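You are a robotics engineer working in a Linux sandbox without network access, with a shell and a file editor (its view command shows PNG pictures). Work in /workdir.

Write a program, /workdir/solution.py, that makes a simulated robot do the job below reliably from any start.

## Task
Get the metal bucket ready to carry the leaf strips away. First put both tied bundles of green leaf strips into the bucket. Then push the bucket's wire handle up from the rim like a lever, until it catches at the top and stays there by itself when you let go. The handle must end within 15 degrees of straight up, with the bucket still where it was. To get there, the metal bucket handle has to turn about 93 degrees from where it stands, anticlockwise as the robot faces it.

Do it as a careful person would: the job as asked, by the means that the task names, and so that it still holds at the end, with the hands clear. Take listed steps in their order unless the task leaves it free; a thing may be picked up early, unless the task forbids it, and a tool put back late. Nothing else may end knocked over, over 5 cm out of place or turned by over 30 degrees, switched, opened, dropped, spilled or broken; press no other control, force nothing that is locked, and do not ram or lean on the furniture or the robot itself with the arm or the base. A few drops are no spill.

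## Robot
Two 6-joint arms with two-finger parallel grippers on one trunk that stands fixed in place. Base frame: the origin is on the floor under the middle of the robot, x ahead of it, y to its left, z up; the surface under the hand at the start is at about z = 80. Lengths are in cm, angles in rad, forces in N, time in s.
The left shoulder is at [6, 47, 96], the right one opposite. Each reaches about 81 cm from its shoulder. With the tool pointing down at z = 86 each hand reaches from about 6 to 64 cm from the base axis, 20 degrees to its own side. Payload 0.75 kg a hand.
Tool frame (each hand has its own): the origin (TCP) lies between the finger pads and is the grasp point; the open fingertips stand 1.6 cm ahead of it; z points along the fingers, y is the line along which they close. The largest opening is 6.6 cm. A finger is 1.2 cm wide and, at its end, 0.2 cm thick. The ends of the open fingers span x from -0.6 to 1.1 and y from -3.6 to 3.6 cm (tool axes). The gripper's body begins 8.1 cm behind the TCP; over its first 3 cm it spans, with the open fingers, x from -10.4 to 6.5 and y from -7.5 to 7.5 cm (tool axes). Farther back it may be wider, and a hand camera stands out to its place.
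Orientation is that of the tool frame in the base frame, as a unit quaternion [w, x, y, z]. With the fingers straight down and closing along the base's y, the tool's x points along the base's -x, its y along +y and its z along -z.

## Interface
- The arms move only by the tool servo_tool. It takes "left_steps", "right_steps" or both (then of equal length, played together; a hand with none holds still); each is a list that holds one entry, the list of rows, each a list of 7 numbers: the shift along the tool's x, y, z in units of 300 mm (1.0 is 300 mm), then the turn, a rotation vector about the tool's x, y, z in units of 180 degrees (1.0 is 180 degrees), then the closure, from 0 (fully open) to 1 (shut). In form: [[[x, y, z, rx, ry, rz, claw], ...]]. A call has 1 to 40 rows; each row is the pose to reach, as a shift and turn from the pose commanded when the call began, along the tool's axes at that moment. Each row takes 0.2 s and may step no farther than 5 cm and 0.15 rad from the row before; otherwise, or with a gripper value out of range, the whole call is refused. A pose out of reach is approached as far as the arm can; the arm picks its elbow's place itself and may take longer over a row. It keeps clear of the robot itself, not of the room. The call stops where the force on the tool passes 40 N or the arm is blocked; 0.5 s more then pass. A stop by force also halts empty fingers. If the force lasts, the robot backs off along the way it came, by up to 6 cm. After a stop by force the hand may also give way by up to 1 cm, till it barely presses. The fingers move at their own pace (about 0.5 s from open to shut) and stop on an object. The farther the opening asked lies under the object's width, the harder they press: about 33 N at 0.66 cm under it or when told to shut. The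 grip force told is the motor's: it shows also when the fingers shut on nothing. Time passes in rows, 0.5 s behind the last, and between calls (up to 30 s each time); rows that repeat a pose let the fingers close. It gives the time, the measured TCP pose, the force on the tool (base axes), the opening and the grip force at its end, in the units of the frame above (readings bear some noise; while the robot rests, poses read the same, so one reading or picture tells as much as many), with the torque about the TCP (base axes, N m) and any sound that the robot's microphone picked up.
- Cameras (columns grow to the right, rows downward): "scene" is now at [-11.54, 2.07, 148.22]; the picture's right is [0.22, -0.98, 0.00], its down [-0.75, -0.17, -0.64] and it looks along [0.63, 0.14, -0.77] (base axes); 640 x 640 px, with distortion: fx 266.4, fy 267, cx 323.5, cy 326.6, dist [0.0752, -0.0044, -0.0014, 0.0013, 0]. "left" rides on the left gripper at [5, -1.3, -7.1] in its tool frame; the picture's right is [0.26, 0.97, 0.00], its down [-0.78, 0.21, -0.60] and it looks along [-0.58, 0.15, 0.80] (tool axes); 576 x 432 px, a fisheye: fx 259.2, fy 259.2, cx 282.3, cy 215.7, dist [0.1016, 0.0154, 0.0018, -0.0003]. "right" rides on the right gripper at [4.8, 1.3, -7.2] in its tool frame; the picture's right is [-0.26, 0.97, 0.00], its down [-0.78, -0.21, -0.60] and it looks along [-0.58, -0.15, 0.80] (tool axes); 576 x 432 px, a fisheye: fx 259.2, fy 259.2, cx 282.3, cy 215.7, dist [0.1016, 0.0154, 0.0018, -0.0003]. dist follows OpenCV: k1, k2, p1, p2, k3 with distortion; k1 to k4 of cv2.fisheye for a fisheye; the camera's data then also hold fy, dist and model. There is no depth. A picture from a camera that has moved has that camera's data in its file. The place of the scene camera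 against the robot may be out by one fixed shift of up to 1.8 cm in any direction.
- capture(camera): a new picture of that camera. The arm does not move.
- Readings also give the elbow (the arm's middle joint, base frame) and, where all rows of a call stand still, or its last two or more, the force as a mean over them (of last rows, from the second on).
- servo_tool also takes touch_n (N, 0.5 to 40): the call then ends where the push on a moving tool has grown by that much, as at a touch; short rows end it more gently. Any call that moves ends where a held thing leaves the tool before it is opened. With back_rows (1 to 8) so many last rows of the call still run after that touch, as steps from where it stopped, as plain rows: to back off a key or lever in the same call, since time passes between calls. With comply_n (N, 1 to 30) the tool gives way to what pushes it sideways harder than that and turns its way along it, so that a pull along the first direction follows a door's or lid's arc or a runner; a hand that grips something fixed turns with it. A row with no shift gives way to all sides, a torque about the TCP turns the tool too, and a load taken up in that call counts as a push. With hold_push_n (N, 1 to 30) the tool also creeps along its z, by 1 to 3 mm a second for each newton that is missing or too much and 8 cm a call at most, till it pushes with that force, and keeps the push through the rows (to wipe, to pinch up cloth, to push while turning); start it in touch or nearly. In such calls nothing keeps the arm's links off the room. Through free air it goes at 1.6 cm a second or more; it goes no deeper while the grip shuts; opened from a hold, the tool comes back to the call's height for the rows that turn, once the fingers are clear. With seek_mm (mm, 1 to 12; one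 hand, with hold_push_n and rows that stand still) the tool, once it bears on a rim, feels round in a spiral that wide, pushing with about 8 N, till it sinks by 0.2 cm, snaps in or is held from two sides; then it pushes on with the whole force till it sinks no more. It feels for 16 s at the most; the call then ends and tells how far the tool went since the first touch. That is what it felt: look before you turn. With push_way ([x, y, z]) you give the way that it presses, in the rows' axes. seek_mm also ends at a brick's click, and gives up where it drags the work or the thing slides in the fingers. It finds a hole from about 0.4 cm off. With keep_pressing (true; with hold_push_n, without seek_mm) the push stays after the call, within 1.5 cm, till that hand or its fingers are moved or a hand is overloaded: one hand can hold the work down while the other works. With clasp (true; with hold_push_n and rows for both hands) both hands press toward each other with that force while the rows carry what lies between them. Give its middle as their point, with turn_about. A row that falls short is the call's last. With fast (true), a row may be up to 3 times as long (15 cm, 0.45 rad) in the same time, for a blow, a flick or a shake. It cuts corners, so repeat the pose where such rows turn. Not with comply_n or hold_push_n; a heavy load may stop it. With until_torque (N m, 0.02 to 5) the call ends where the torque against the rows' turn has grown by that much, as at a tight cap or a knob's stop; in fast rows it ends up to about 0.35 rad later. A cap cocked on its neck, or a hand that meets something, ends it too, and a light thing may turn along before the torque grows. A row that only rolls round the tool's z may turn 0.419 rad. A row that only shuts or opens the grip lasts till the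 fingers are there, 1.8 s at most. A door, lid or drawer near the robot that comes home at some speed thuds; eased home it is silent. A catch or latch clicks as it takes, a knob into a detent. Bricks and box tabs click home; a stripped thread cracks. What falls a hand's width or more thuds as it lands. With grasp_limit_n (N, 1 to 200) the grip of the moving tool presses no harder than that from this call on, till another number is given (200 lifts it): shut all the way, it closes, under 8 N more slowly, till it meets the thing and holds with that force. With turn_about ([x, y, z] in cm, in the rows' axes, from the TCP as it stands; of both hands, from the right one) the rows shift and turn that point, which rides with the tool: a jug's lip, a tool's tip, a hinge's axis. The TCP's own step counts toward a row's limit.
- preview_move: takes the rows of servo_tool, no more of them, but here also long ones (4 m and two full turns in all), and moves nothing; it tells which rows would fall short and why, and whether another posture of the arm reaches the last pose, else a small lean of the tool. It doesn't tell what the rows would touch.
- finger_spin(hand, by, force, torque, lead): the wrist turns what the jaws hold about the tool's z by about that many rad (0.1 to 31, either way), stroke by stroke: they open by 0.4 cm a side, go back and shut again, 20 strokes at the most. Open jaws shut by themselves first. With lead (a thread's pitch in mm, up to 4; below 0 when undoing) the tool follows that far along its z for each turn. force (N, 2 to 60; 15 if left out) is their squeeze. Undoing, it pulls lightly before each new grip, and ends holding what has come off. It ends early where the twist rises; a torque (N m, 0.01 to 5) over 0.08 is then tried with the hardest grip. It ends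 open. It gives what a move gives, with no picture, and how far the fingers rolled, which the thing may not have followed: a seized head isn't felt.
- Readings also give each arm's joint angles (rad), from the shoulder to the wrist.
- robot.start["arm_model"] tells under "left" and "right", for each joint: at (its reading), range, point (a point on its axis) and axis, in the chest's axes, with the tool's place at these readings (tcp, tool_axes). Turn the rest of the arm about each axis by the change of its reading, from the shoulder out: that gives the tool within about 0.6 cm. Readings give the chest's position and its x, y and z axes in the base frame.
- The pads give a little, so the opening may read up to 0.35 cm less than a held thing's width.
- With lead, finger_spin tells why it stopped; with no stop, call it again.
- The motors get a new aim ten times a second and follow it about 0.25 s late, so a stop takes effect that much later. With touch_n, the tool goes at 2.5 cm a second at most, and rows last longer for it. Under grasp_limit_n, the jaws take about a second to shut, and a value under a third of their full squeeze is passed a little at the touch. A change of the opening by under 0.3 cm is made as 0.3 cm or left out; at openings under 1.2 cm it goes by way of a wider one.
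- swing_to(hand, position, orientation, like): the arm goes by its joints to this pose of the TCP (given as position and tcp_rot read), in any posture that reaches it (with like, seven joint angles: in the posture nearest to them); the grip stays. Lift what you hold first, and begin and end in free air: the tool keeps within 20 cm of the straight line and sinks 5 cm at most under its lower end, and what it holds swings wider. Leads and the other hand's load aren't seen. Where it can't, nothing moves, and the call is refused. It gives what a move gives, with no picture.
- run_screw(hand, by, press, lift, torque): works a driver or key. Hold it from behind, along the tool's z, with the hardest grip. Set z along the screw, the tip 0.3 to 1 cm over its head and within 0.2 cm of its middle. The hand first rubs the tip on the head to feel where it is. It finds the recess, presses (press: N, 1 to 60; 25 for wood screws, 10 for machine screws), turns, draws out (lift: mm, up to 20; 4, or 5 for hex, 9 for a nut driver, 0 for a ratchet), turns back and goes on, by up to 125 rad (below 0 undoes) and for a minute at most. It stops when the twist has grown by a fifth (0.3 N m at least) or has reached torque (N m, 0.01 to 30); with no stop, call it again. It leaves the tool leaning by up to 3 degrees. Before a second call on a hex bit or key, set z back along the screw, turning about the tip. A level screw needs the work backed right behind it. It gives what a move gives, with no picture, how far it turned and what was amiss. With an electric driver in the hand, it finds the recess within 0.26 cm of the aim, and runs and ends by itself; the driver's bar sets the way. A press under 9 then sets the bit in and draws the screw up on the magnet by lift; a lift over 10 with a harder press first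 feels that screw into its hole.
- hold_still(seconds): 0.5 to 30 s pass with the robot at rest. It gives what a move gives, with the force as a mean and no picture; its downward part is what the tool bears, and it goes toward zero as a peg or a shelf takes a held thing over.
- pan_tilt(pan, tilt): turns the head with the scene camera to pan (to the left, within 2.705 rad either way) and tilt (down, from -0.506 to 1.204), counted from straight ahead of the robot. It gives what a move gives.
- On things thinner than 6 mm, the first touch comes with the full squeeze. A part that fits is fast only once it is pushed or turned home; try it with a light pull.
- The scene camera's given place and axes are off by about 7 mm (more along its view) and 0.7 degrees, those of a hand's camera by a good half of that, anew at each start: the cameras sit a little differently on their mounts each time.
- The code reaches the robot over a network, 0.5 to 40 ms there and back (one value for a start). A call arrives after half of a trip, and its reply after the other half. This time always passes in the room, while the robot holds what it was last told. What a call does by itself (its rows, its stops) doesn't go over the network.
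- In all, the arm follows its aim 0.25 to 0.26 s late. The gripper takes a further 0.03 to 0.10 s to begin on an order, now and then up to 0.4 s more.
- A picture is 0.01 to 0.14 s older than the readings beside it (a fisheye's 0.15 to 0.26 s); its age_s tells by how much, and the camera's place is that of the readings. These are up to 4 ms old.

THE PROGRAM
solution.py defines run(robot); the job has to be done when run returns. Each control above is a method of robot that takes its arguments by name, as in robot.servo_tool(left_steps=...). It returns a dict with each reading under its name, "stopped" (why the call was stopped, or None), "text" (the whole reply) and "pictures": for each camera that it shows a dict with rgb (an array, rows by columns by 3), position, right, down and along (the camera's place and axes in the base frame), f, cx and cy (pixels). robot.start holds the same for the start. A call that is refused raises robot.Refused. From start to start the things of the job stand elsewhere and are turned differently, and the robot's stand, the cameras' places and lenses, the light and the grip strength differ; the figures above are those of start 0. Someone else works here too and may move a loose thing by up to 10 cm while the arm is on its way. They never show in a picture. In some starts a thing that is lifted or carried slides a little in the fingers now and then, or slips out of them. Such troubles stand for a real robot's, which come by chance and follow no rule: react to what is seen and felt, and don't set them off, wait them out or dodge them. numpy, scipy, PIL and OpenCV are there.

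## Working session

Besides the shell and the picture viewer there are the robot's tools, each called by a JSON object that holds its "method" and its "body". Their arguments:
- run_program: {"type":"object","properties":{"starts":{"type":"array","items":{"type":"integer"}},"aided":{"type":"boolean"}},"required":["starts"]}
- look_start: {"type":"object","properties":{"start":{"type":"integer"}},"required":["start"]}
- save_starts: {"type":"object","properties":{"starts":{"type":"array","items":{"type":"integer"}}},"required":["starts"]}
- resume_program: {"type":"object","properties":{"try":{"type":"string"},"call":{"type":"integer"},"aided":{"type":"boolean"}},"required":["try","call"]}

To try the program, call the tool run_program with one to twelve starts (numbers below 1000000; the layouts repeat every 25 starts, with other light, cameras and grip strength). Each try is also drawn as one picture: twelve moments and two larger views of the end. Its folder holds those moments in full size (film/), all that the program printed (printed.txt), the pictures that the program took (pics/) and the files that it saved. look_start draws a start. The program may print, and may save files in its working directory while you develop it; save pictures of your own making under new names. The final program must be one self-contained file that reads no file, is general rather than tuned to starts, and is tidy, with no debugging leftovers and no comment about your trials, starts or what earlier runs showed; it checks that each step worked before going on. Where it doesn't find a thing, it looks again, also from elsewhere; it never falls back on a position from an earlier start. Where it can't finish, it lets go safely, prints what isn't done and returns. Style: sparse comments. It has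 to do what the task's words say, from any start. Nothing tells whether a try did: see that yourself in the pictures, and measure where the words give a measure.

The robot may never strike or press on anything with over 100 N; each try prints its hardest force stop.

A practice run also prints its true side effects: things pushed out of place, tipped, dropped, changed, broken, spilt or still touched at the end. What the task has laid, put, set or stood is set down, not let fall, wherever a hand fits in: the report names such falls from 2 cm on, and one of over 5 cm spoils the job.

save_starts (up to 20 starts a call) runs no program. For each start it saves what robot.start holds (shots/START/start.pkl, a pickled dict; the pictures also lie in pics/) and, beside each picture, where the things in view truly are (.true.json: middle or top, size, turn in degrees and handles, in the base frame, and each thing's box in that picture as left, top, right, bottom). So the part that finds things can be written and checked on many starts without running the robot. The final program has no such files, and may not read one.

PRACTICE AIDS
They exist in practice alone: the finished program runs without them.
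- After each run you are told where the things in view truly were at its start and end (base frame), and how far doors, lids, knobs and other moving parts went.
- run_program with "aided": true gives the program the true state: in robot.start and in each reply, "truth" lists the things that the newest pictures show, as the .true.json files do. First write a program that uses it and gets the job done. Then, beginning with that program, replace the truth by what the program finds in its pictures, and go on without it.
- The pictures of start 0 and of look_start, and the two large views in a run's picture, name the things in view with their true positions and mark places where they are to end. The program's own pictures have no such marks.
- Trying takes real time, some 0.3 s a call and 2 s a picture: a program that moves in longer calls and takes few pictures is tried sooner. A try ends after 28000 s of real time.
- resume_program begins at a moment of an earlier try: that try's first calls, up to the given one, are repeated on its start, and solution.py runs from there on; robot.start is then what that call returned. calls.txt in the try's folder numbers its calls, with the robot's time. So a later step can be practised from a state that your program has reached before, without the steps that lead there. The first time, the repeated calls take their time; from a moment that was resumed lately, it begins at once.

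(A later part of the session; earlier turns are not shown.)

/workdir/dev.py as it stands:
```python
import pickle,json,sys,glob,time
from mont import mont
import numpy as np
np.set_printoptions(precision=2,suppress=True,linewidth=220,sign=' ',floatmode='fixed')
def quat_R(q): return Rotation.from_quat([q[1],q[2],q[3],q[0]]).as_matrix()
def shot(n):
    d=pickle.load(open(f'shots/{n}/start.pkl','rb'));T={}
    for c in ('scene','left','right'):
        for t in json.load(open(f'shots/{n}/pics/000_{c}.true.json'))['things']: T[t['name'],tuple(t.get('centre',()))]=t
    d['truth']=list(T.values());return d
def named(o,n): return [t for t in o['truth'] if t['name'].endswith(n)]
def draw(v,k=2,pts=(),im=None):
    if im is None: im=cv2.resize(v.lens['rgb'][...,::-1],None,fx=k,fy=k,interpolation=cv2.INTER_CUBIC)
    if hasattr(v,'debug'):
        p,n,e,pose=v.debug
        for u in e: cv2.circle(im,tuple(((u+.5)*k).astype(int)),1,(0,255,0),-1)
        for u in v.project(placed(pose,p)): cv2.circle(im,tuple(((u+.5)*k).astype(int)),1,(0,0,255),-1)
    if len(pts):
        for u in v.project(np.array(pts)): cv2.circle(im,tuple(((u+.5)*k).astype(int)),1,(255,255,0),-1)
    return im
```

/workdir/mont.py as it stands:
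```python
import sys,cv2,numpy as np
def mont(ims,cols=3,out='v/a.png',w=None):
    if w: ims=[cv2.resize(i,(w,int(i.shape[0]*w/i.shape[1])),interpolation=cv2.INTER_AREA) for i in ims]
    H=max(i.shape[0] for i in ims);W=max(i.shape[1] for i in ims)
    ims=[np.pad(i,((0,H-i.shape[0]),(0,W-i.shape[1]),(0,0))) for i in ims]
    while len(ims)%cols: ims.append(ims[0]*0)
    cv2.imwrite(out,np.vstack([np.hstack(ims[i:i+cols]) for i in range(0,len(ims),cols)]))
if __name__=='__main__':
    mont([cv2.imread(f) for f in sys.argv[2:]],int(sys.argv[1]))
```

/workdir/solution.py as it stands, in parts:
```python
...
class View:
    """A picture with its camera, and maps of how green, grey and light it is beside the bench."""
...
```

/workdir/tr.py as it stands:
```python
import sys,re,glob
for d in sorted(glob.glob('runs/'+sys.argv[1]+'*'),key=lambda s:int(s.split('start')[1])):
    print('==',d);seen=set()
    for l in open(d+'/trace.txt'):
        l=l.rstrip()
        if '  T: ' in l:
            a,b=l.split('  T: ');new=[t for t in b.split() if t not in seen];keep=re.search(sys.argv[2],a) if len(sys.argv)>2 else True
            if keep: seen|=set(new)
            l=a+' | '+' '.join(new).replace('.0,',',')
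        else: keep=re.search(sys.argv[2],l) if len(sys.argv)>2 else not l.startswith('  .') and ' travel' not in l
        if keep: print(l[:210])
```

```bash
cd /workdir && python tr.py 015_start22 '^  \. (3[2-9]|4[0-9]) |^(3[0-9]|4[0-9]) measure' | cut -c1-130| sed 's/q \[.*F/F/'; python tr.py 015_start3 '^  \. (4[2-8]) ' | sed 's/q \[.*F/F/'; python - <<'E'
exec(open('/workdir/solution.py').read()+open('/workdir/dev.py').read())
ims=[]
L=pickle.load(open(f'/workdir/runs/015_start22/log.pkl','rb'))
for i in (48,50,53):
    o=L[i];v=View(o['pictures']['left'],(0,0));tag,v.eye,v.axes,w,dbg,sh=o['view'];v.debug=dbg;ims.append(draw(v,1))
mont(ims,3,w=420);print(L[54]['left_force'],L[54]['left_position'],L[52]['left_position'],L[54]['left_width'])
L=pickle.load(open(f'/workdir/runs/015_start4/log.pkl','rb'))
for i in (28,29,30,31,58,59,60): print(i,L[i]['left_position'],L[i]['left_force'],L[i]['left_joint angles'])
E
```

```text
== runs/015_start22
  . 32 t64.0 l goal [45.0,28.0,91.3] err [-0.21,0.45,0.13] F [-11.2,7.5,0.1]
33 measure [46.56,27.32] [-85.62,-0.22,-0.01] [-0.01,0.02] 1.0 | K[36,-2,93,0,0,80.0] b[47.2,28.5,81.3,-90,0,80.0] H93.0
  . 35 t69.6 l goal [45.6,27.2,85.3] err [0.06,0.04,0.01] F [-10.8,7.4,2.3]
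  . 36 t70.8 l goal [45.6,27.2,83.9] err [0.12,-0.1,0.44] F [2.4,-2.5,8.9]
  . 37 t71.9 l goal [45.6,27.2,83.5] err [0.29,-0.08,0.73] F [-0.5,-4.0,14.0]
  . 38 t74.7 l goal [39.6,27.2,83.5] err [-0.03,0.08,-0.24] F [12.2,-9.4,-6.0]
  . 40 t76.7 l goal [39.6,27.3,90.3] err [-0.21,-0.07,-0.3] F [-1.0,1.2,-8.8]
  . 43 t82.0 l goal [43.1,34.4,89.6] err [0.17,0.13,0.25] F [14.2,-0.4,-3.5]
44 measure [46.85,26.77] [-83.57,-0.1,-0.4] [-0.07,-0.07] 0.86 | b[45.4,28.5,81.8,-86,90,80.0]
  . 45 t88.9 l goal [45.9,26.7,91.3] err [0.03,0.03,0.06] F [-9.3,4.7,0.7]
46 measure [45.14,27.81] [-83.92,0.1,0.14] [-0.18,-0.15] 0.76 | 
  . 47 t91.8 l goal [43.8,33.7,89.6] err [-0.03,-0.02,-0.01] F [14.3,-1.5,-5.4]
48 measure [46.71,26.7] [-83.8,-0.05,-0.23] [-0.1,-0.08] 0.92 | 
  . 49 t95.6 l goal [45.4,32.6,86.1] err [0.09,-0.16,0.19] F [-11.5,2.0,4.2]
== runs/015_start3
  . 43 t79.2 l goal [44.6,30.1,85.3] err [0.23,0.08,0.57] F [1.0,-1.0,7.0]
  . 44 t80.3 l goal [44.6,30.1,85.3] err [-0.05,-0.05,-0.09] F [-0.8,1.3,2.4]
  . 45 t81.5 l goal [44.6,30.1,83.9] err [0.23,-0.02,0.64] F [-0.6,-2.4,11.8]
  . 46 t84.2 l goal [38.6,30.1,83.9] err [0.59,-0.02,0.62] F [13.6,-8.1,4.7]
  . 48 t86.2 l goal [39.2,30.1,91.5] err [0.11,0.11,-0.43] F [-0.7,-0.8,-10.9]
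[-0.3, -1.1, -0.4] [45.31, 34.14, 82.8] [45.38, 34.16, 82.97] 4.93
28 [42.66, -8.13, 91.24] [7.4, -10.8, 4.8] [0.974, 0.89, 0.0, 0.724, 0.04, 1.051, -0.485]
29 [44.31, -10.8, 98.63] [-21.2, 31.0, -8.5] [0.974, 0.873, 0.0, 0.588, 0.047, 0.99, -0.492]
30 [44.22, -10.57, 99.35] [-19.2, 29.8, -7.4] [0.969, 0.841, 0.0, 0.628, 0.065, 0.969, -0.463]
31 [44.12, -10.46, 100.94] [-20.8, 29.8, -8.8] [0.963, 0.808, 0.0, 0.653, 0.091, 0.951, -0.442]
58 [43.26, -9.42, 93.14] [12.7, -20.9, 3.1] [0.984, 0.883, 0.0, 0.703, 0.01, 0.993, 0.431]
59 [44.24, -10.59, 99.23] [-13.2, 20.7, -3.8] [0.983, 0.833, 0.0, 0.651, 0.012, 0.948, 0.436]
60 [44.12, -10.75, 100.4] [-8.6, 13.5, -0.7] [0.988, 0.801, 0.0, 0.688, -0.003, 0.902, 0.375]
```

View /workdir/v/a.png

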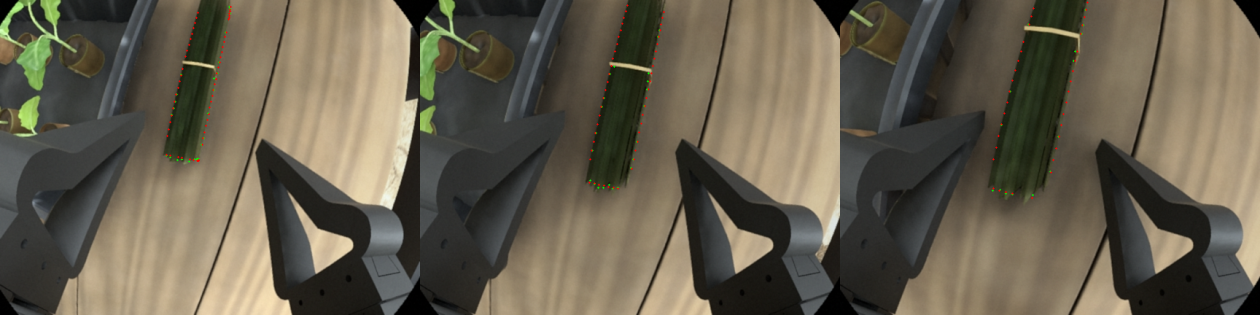

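```bash
cd /workdir && cat build.sh && wc -l src/*.py && cat src/a_geo.py src/d_arm.py
```

```text
#!/bin/bash
cd /workdir
if [ "$1" = final ]; then cat src/a_geo.py src/b_vision.py src/c_find.py src/d_arm.py src/e_task.py | grep -v '# DEV$' > solution.py
else cat src/a_geo.py src/b_vision.py src/c_find.py src/d_arm.py src/e_task.py src/z_dev.py > solution.py; fi
python -m py_compile solution.py; wc -l solution.py
  179 src/a_geo.py
  176 src/b_vision.py
  106 src/b_vision_old.py
  115 src/c_find.py
  265 src/d_arm.py
  465 src/e_task.py
    5 src/h_only.py
   76 src/x_exp.py
   36 src/y_exp.py
   33 src/z_dev.py
 1456 total
"""Lay two leaf bundles in the bucket, then push the bucket's wire handle upright.

Lengths are in cm and angles in rad. A pose is (position, 3x3 axes) in the base frame.
"""
import collections
import itertools

import cv2
import numpy as np
from scipy import ndimage
from scipy.optimize import least_squares
from scipy.spatial.transform import Rotation

DEG = np.pi / 180
UP = np.array([0.0, 0.0, 1.0])

BENCH_Z = 80.0
BUNDLE = np.array([16.0, 3.6, 2.6])
LEAFY = np.array([0.99, 0.92, 0.95])
FLOOR_Z, FOOT_R = BENCH_Z + 0.4, 10.0
RIM_Z, RIM_R, LIP = BENCH_Z + 26.0, 13.8, 0.3
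HINGE_Z, HANDLE_R, WIRE = BENCH_Z + 24.0, 14.6, 0.25
HANDLE_REST = 93 * DEG
TRAY_Z, TRAY_FLARE, PLANT_Z = BENCH_Z + 5.0, 3.6, BENCH_Z + 13.0

SHOULDER = {"left": np.array([6.0, 47.0, 96.0]), "right": np.array([6.0, -47.0, 96.0])}
JOINT_SIGN = {"left": np.array([-1, 1, 1, -1, 1, -1]), "right": np.ones(6)}
UPPER_ARM, FOREARM, HAND = np.array([5.955, 0.0, 30.0]), 30.0, 19.97
# Narrower than the joints' ranges: a straight elbow or wrist is singular.
JOINT_LOW = np.array([-2.6, -1.6, 0.42, -2.9, 0.3, -2.95])
JOINT_HIGH = np.array([2.6, 1.17, 2.85, 2.9, 2.12, 2.95])
FULL_OPEN, TIP, FINGER_TOP, FINGER_SLOPE = 6.6, 1.6, 0.85, 0.21
DECK_X, DECK_Z, MOUNT_R, MOUNT_Z = 18.0, 84.0, 8.0, 102.0

GRIP_FORCE, RELEASE_OPENING = 30, 5.4
END_GRASP, GRASP_RISE, HOVER, PRESS, DRAG = 6.0, 0.85, 7.0, 2.0, 6.0
LEANS = np.arange(-10, 11, 5) * DEG


# ---------------------------------------------------------------- geometry

def turn(axis, angle):
    """Rotation matrices about the x, y or z axis (0, 1, 2), for any array of angles."""
    angle = np.asarray(angle, float)
    i, j = (axis + 1) % 3, (axis + 2) % 3
    m = np.zeros(angle.shape + (3, 3))
    m[..., axis, axis] = 1
    m[..., i, i] = m[..., j, j] = np.cos(angle)
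    m[..., j, i] = np.sin(angle)
    m[..., i, j] = -m[..., j, i]
    return m


def from_vec(vector):
    return Rotation.from_rotvec(vector).as_matrix()


def to_vec(matrix):
    return Rotation.from_matrix(matrix).as_rotvec()


def norm(v):
    return np.linalg.norm(v, axis=-1)


def dot(a, b):
    return (a * b).sum(-1)


def unit(v):
    return v / norm(v)[..., None]


def heading(angle):
    return turn(2, angle)[..., 0]


def bearing(v):
    return np.arctan2(v[..., 1], v[..., 0])


def grid(*axes):
    return [a.ravel() for a in np.meshgrid(*axes, indexing="ij")]


def placed(pose, points):
    return pose[0][..., None, :] + points @ np.swapaxes(pose[1], -1, -2)


def joined(outer, inner):
    return outer[0] + dot(outer[1], inner[0][..., None, :]), outer[1] @ inner[1]


def tool_axes(azimuth, pitch, roll=0.0):
    """The fingers point down, then swing up by pitch toward the azimuth."""
    return turn(2, azimuth) @ turn(1, np.pi - pitch) @ turn(2, roll)


def links(side, q):
    q = np.moveaxis(q, -1, 0)
    upper = turn(2, q[0]) @ turn(1, q[1])
    fore = upper @ turn(1, q[2])
    rolled = fore @ turn(2, q[3])
    bent = rolled @ turn(1, q[4])
    tool = bent @ turn(2, q[5])
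    wrist = SHOULDER[side] + upper @ UPPER_ARM + FOREARM * fore[..., 2]
    return {"fore": (wrist, fore), "rolled": (wrist, rolled), "bent": (wrist, bent),
            "tool": (wrist + HAND * tool[..., 2], tool)}


def joints(side, p, axes):
    wrist = p - HAND * axes[..., 2] - SHOULDER[side]
    upper, crook = norm(UPPER_ARM), np.arctan2(UPPER_ARM[0], UPPER_ARM[2])
    cos = (norm(wrist) ** 2 - upper ** 2 - FOREARM ** 2) / (2 * upper * FOREARM)
    bend = np.arccos(np.clip(cos, -1, 0.986))
    lean = (np.arctan2(norm(wrist[..., :2]), wrist[..., 2])
            - np.arctan2(FOREARM * np.sin(bend), upper + FOREARM * cos))
    m = np.swapaxes(turn(2, bearing(wrist)) @ turn(1, lean + bend), -1, -2) @ axes
    return np.stack([bearing(wrist), lean - crook, bend + crook, bearing(m[..., 2]),
                     np.arccos(np.clip(m[..., 2, 2], -1, 1)),
                     np.arctan2(m[..., 2, 1], -m[..., 2, 0])], -1)


def joint_room(q):
    return np.minimum(q - JOINT_LOW, JOINT_HIGH - q).min(-1)


def box_edges(*spans):
    ticks = [np.linspace(a, b, int((b - a) / step) + 2) for (a, b), step in zip(spans, (2.6, 2.6, 0.9))]
    points = np.array(list(itertools.product(*ticks)))
    return points[sum(np.isin(points[:, i], spans[i]) for i in range(3)) >= 2]


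LINK_SHAPES = {
    "fore": box_edges((-1.5, 1.5), (-1.5, 1.5), (-25, -10)),
    "rolled": np.vstack([box_edges((-1.9, 1.9), (-2.7, 2.7), (-5, 1.5)),
                         box_edges((-1.9, 1.9), (-4.8, 1.7), (-10, -5))]),
    "bent": box_edges((-3.6, 3.6), (-2.8, 2.8), (2, 6)),
    "tool": np.vstack([box_edges((-3.2, 2.8), (-7.5, 7.5), (-10.1, -8.1)),
                       box_edges((-10.4, -6.4), (-2.2, 2.2), (-13.4, -9.4)),
                       box_edges((4.5, 6.5), (-2.3, 2.3), (-8.4, -6.4))]),
}
BUNDLE_SHAPE = box_edges(*[(-s / 2, s / 2) for s in BUNDLE])
NOTHING = np.zeros((0, 3))


def finger_shape(opening):
    back, rim, outer, side = grid(np.linspace(0, 1, 7), [-1, 1], [0, 1], [-1, 1])
    return np.c_[0.25 - 0.4 * back + rim * (0.7 + 2.2 * back),
                 side * (opening / 2 + outer * (0.3 + 2.8 * back)), TIP - 6.8 * back]


def ring(radius, z, count=90):
    return radius * heading(np.linspace(0, 2 * np.pi, count, endpoint=False)) + z * UP


def handle_arc(along):
    """Points of the upright handle, from the hinge's middle; along is 0 at its crown."""
    return HANDLE_R * turn(1, along)[..., 2]


def lying_pose(bundle):
    """The pose of a bundle on the bench, from its x, y and heading."""
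    return bundle * [1, 1, 0] + (BENCH_Z + BUNDLE[2] / 2) * UP, turn(2, bundle[..., 2])


def held_pose(hold):
    """A bundle's pose in the tool. A hold is the TCP's x and z in the bundle and the tool's tilt."""
    axes = turn(1, np.pi - hold[..., 2])
    return -hold[..., :1] * axes[..., 0] - hold[..., 1:2] * axes[..., 2], axes


def grasp_pose(bundle, hold, lean=0.0):
    """A hand that leans to a side also keeps to that side, and higher, as one finger dips."""
    middle, axes = lying_pose(bundle)
    offset, in_tool = held_pose(hold)
    tool = axes @ turn(0, lean) @ np.swapaxes(in_tool, -1, -2)
    sine = np.sin(lean)[..., None]
    return middle - dot(tool, offset[..., None, :]) - 3 * sine * axes[..., 1] + 2.5 * abs(sine) * UP, tool


# ---------------------------------------------------------------- the room and the arms

class Trouble(Exception):
    pass


def crowding(gap):
    return np.exp(2 - gap) + 1e3 * (gap < 0.5)


class Room:
    """What the scene camera shows of the bench."""

    def __init__(self, robot):
        self.robot = robot
        self.wood = View(robot.start["pictures"]["scene"]).wood
        self.centre = self.trays = None
        self.bundles, self.handle = [], HANDLE_REST

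    def look(self, first_head=None):
        """A new picture, set level with the bench by the bucket that it shows."""
        for head in (first_head, None, (0.0, 0.8), (0.4, 0.8), (-0.4, 0.8)):
            if head:
                self.robot.pan_tilt(pan=head[0], tilt=head[1])
            view = View(self.robot.capture(camera="scene")["pictures"]["scene"], self.wood)
            place = find_bucket(view)
            if place is not None:
                self.centre = place * [1, 1, 0]
                view.eye -= place[2] * UP
                note("scene", place, view.info)  # DEV
                return view
        raise Trouble("the bucket is not in sight")

    def survey(self):
        view = self.look()
        self.bundles = self.bundles_in(view)
        self.trays = find_trays(view, self.centre)

    def hide_bucket(self, view):
        if (self.centre + RIM_Z * UP - view.eye) @ view.axes[:, 2] > RIM_R:
            view.cover(self.centre + np.vstack([ring(FOOT_R, BENCH_Z), ring(RIM_R, RIM_Z)]))

    def bundles_in(self, view, allowed=True):
        self.hide_bucket(view)
        return find_bundles(view, allowed & (norm(CELLS - SHOULDER["left"][:2]) < 68))

    def bucket_gap(self, points):
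        r = norm((points - self.centre)[..., :2]) - FOOT_R
        z = points[..., 2] - BENCH_Z
        dr, dz = RIM_R - 0.4 - FOOT_R, RIM_Z - 0.4 - BENCH_Z
        t = np.clip((r * dr + z * dz) / (dr * dr + dz * dz), 0, 1)
        return np.hypot(r - t * dr, z - t * dz).min(-1) - 0.4

    def gap(self, points):
        """How near these points come to anything but the bare bench."""
        x, z = points[..., 0], points[..., 2]
        cells = (points[..., :2].clip(CELLS[0, 0], CELLS[-1, -1]) - CELLS[0, 0]) / CELL
        away = sample(self.trays, cells[..., ::-1])
        local = (points - self.centre - HINGE_Z * UP) @ turn(0, self.handle)
        blocks = [(away, z - TRAY_Z - 0.3), (away + TRAY_FLARE, z - PLANT_Z), (x - DECK_X, z - DECK_Z),
                  (abs(norm(local[..., ::2]) - HANDLE_R), abs(local[..., 1]), -local[..., 2])]
        blocks += [(norm(points[..., :2] - s[:2]) - MOUNT_R, z - MOUNT_Z) for s in SHOULDER.values()]
        for middle, axes in map(lying_pose, self.bundles):
            blocks.append(np.moveaxis(abs((points - middle) @ axes) - BUNDLE / 2, -1, 0))
        gaps = [np.sqrt(sum(d.clip(0) ** 2 for d in block).min(-1)) for block in blocks]
        return np.min(gaps + [self.bucket_gap(points)], 0)


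class Arm:
    """One arm. Its hand truly lies offset and skew from where it is read; pictures tell how."""

    def __init__(self, robot, room, side):
        self.robot, self.room, self.side = robot, room, side
        self.reading = robot.start
        self.aim = self.read_pose()
        self.home = self.posture()
        self.claw = 0.0
        self.offset, self.skew, self.mount = np.zeros(3), np.eye(3), np.zeros(3)
        self.way = np.zeros(6, int)
        self.lead = np.array([[0, -1.4, 0, 0, 0, 0], [0, 0.2, 0.4, 0, 0, 0]]) * DEG
        self.wood = View(robot.start["pictures"][side]).wood
        self.find_fingers(View(robot.start["pictures"][side]))

    def read_pose(self):
        quaternion = np.roll(self.reading[self.side + "_tcp_rot"], -1)
        return np.array(self.reading[self.side + "_position"]), Rotation.from_quat(quaternion).as_matrix()

    def pose(self):
        p, axes = self.read_pose()
        return p + self.offset, axes @ self.skew

    def posture(self):
        return joints(self.side, *self.read_pose())

    def solve(self, p, axes):
        return joints(self.side, p - self.offset, axes @ self.skew.T)

    def pose_at(self, q):
        p, axes = links(self.side, q)["tool"]
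        return p + self.offset, axes @ self.skew

    def opening(self):
        return self.reading[self.side + "_width"]

    def holds(self):
        return self.claw == 1 and 1.5 < self.opening() < 4.8

    def presses(self):
        return self.reading[self.side + "_force"][2] > 18

    def body(self, q):
        frames = links(self.side, joints(self.side, self.pose_at(q)[0] - self.offset, self.pose_at(q)[1]))
        return self.offset + np.concatenate([placed(frames[k], s) for k, s in LINK_SHAPES.items()], -2)

    def whole(self, q, load=NOTHING, opening=FULL_OPEN):
        front = placed(self.pose_at(q), np.vstack([finger_shape(opening), load]))
        return np.concatenate([self.body(q), front], -2)

    def clearance(self, q, load=NOTHING):
        points = self.whole(q, load)
        gap = np.minimum(self.room.gap(points), points[..., 2].min(-1) - BENCH_Z)
        if len(load):
            dangling = self.pose_at(q)[0][..., None, :] - np.outer(range(0, 15, 2), UP)
            gap = np.minimum(gap, self.room.bucket_gap(dangling))
        return np.where(joint_room(q) > -0.05, gap, 0)

    def find_fingers(self, view):
        """Learn from the fingers' outline how the camera sits on its mount."""
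        p, axes = self.read_pose()
        outline = finger_outline(self.opening())
        shift, share = view.fit(lambda eye: outline, lambda x: (p - x @ axes.T, axes),
                                np.zeros(3), 0.45, 10)
        note(self.side, "mount", shift, share)  # DEV
        if share > 0.6:
            self.mount = shift

    def look(self):
        view = View(self.robot.capture(camera=self.side)["pictures"][self.side], self.wood)
        p, axes = self.read_pose()
        view.eye, view.axes = joined(self.pose(), ((view.eye - p) @ axes + self.mount, axes.T @ view.axes))
        fingers = placed(self.pose(), finger_shape(self.opening()))
        view.cover(fingers[0::2])
        view.cover(fingers[1::2])
        return view

    def align(self, outline_from):
        """Correct the hand's pose by where its camera sees the bucket."""
        view, tcp = self.look(), self.pose()[0]

        def pose_of(x):
            back = from_vec(-x[..., 3:])
            return tcp + dot(back, (self.room.centre - tcp - x[..., :3])[..., None, :]), back

        x, share = view.fit(outline_from, pose_of, np.zeros(6), [1.3, 1.3, 0.8] + [2.5 * DEG] * 3, 24)
        note(self.side, "align", x[:3], x[3:] / DEG, share, view=view)  # DEV
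        if share < 0.5:
            return False
        axes = self.read_pose()[1]
        self.offset = self.offset + x[:3]
        self.skew = axes.T @ from_vec(x[3:]) @ axes @ self.skew
        return True

    def play(self, positions, axes, last_claw=None, **options):
        claws = np.full(len(positions), self.claw)
        if last_claw is not None:
            self.claw = claws[-2:] = last_claw
        for first in range(0, len(positions), 40):
            p, m, claw = (a[first:first + 40] for a in (positions, axes, claws))
            rows = np.c_[(p - self.aim[0]) @ self.aim[1] / 30, to_vec(self.aim[1].T @ m) / np.pi, claw]
            try:
                self.reading = self.robot.servo_tool(**{self.side + "_steps": [rows.tolist()]}, **options)
            except self.robot.Refused as refusal:
                raise Trouble(refusal)
            if self.reading["stopped"] or norm(self.read_pose()[0] - p[-1]) > 8:
                self.aim = self.read_pose()
                raise Trouble(self.reading["stopped"] or "a pose was not reached")
            self.aim = p[-1], m[-1]

    def grip(self, claw):
        self.play(np.array([self.aim[0]] * 2), np.array([self.aim[1]] * 2), claw, grasp_limit_n=GRIP_FORCE)

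    def follow(self, postures, pace=2.4, learn=True, last_claw=None, start=None):
        """Go through these postures, leading each joint by what it has been trailing that way."""
        path = np.vstack([self.posture() if start is None else start, postures])
        fine = np.vstack([path[:1]] + [np.linspace(a, b, 21)[1:] for a, b in zip(path, path[1:])])
        p, axes = links(self.side, fine)["tool"]
        turns = norm(to_vec(np.swapaxes(axes[:-1], 1, 2) @ axes[1:]))
        efforts = [norm(np.diff(p, axis=0)) / pace, turns / 0.1, abs(np.diff(fine, axis=0)).max(1) / 0.15]
        done = np.r_[0, np.cumsum(np.max(efforts, 0) + 1e-9)]
        speeds = np.r_[0.5, np.ones(int(done[-1])), 0.6, 0.3]
        times = np.cumsum(speeds) / speeds.sum() * done[-1]
        rows = np.stack([np.interp(times, done, joint) for joint in fine.T], -1)
        aim = joints(self.side, *self.aim)
        aims = []
        for before, row in zip(np.vstack([path[0], rows]), rows):
            self.way = np.where(abs(row - before) > 5e-4, row > before, self.way)
            goal = row + self.lead[self.way, range(6)]
            p, axes = links(self.side, np.array([aim, goal]))["tool"]
            parts = int(max(norm(p[1] - p[0]) / 4.5, norm(to_vec(axes[0].T @ axes[1])) / 0.135)) + 1
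            aims.extend(np.linspace(aim, goal, parts + 1)[1:])
            aim = goal
        self.play(*links(self.side, np.array(aims))["tool"], last_claw)
        trace(self, path[-1])  # DEV
        if learn and not self.presses():
            self.lead[self.way, range(6)] += 0.8 * (path[-1] - self.posture()).clip(-DEG, DEG)
            self.lead = self.lead.clip(-3.5 * DEG, 3.5 * DEG)

    def slide(self, p, axes, pace=2.4, within=None):
        """Go straight to a pose, then close in on it till the readings are within that much."""
        start, shares = self.pose(), np.linspace(0, 1, 6)[1:, None]
        self.follow(self.solve(start[0] + shares * (p - start[0]),
                               from_vec(shares * to_vec(axes @ start[1].T)) @ start[1]), pace)
        for _ in range(3 if within else 0):
            if (abs(self.pose()[0] - p) < within).all() or self.presses():
                break
            self.follow(self.solve(p, axes))

    def place(self, q, point):
        return placed(self.pose_at(q), point[None])[..., 0, :]

    def bend(self, q, point, wanted):
        """Postures near q that bring a point of the tool to the wanted places."""
        for _ in range(4):
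            now = self.place(q, point)
            slopes = (self.place(q[..., None, :] + 0.01 * np.eye(6), point) - now[..., None, :]) / 0.01
            pull = np.linalg.solve(np.swapaxes(slopes, -1, -2) @ slopes + 60 * np.eye(3),
                                   (wanted - now)[..., None])
            q = (q + (slopes @ pull)[..., 0]).clip(JOINT_LOW, JOINT_HIGH)
        return q

    def route(self, goal, load=NOTHING):
        """Postures up to the goal, in an arc that keeps a load over the bench."""
        start, middle = self.posture(), load.sum(0) / max(len(load), 1)
        ends = self.place(np.array([start, goal]), middle)
        t = np.linspace(0, 1, 26)[:, None]
        bulges = 6.75 * t * (1 - t) * np.c_[1 - t, t]
        rng = np.random.default_rng(0)
        for count, spread in ((1, 0.0), (120, 0.7), (400, 1.2)):
            noise = spread * rng.uniform(0.3, 1.3, (count, 1, 1)) * rng.normal(size=(count, 2, 9))
            paths = self.bend(np.linspace(start, goal, 26) + bulges @ noise[..., 3:] * 0.2 * (1 + abs(goal - start)),
                              middle, np.linspace(*ends, 26) + bulges @ (noise[..., :3] + spread * UP) * [4, 8, 7])
            paths[:, 0], paths[:, -1] = start, goal
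            gaps = np.array([self.clearance(q, load) for q in np.swapaxes(paths, 0, 1)]).T
            places = self.place(paths, middle)
            needed = np.minimum(gaps[0, 0] + 0.15 * norm(places - ends[0]),
                                gaps[0, -1] + 0.15 * norm(places - ends[1])).clip(0, 4.5) - 0.5
            lack = (needed - gaps).clip(0).max(1)
            stray = (abs(places[..., 0] - ends[:, 0].mean()) - np.ptp(ends[:, 0]) / 2).max(1)
            best = (norm(np.diff(paths, axis=1)).sum(1) + 0.15 * stray + 5 * lack).argmin()
            if lack[best] < 0.2:
                break
        note(self.side, "travel", count, "lack", lack[best], "gap", gaps[best].min())  # DEV
        if lack[best] > 2 or gaps[0, -1] < 0.3:
            raise Trouble("there is no clear way for the arm")
        return paths[best, 1:]

    def travel(self, goal, load=NOTHING):
        self.follow(self.route(goal, load))

    def park(self):
        if norm(self.posture() - self.home) > 0.2:
            self.claw = 0.0
            self.travel(self.home)
```

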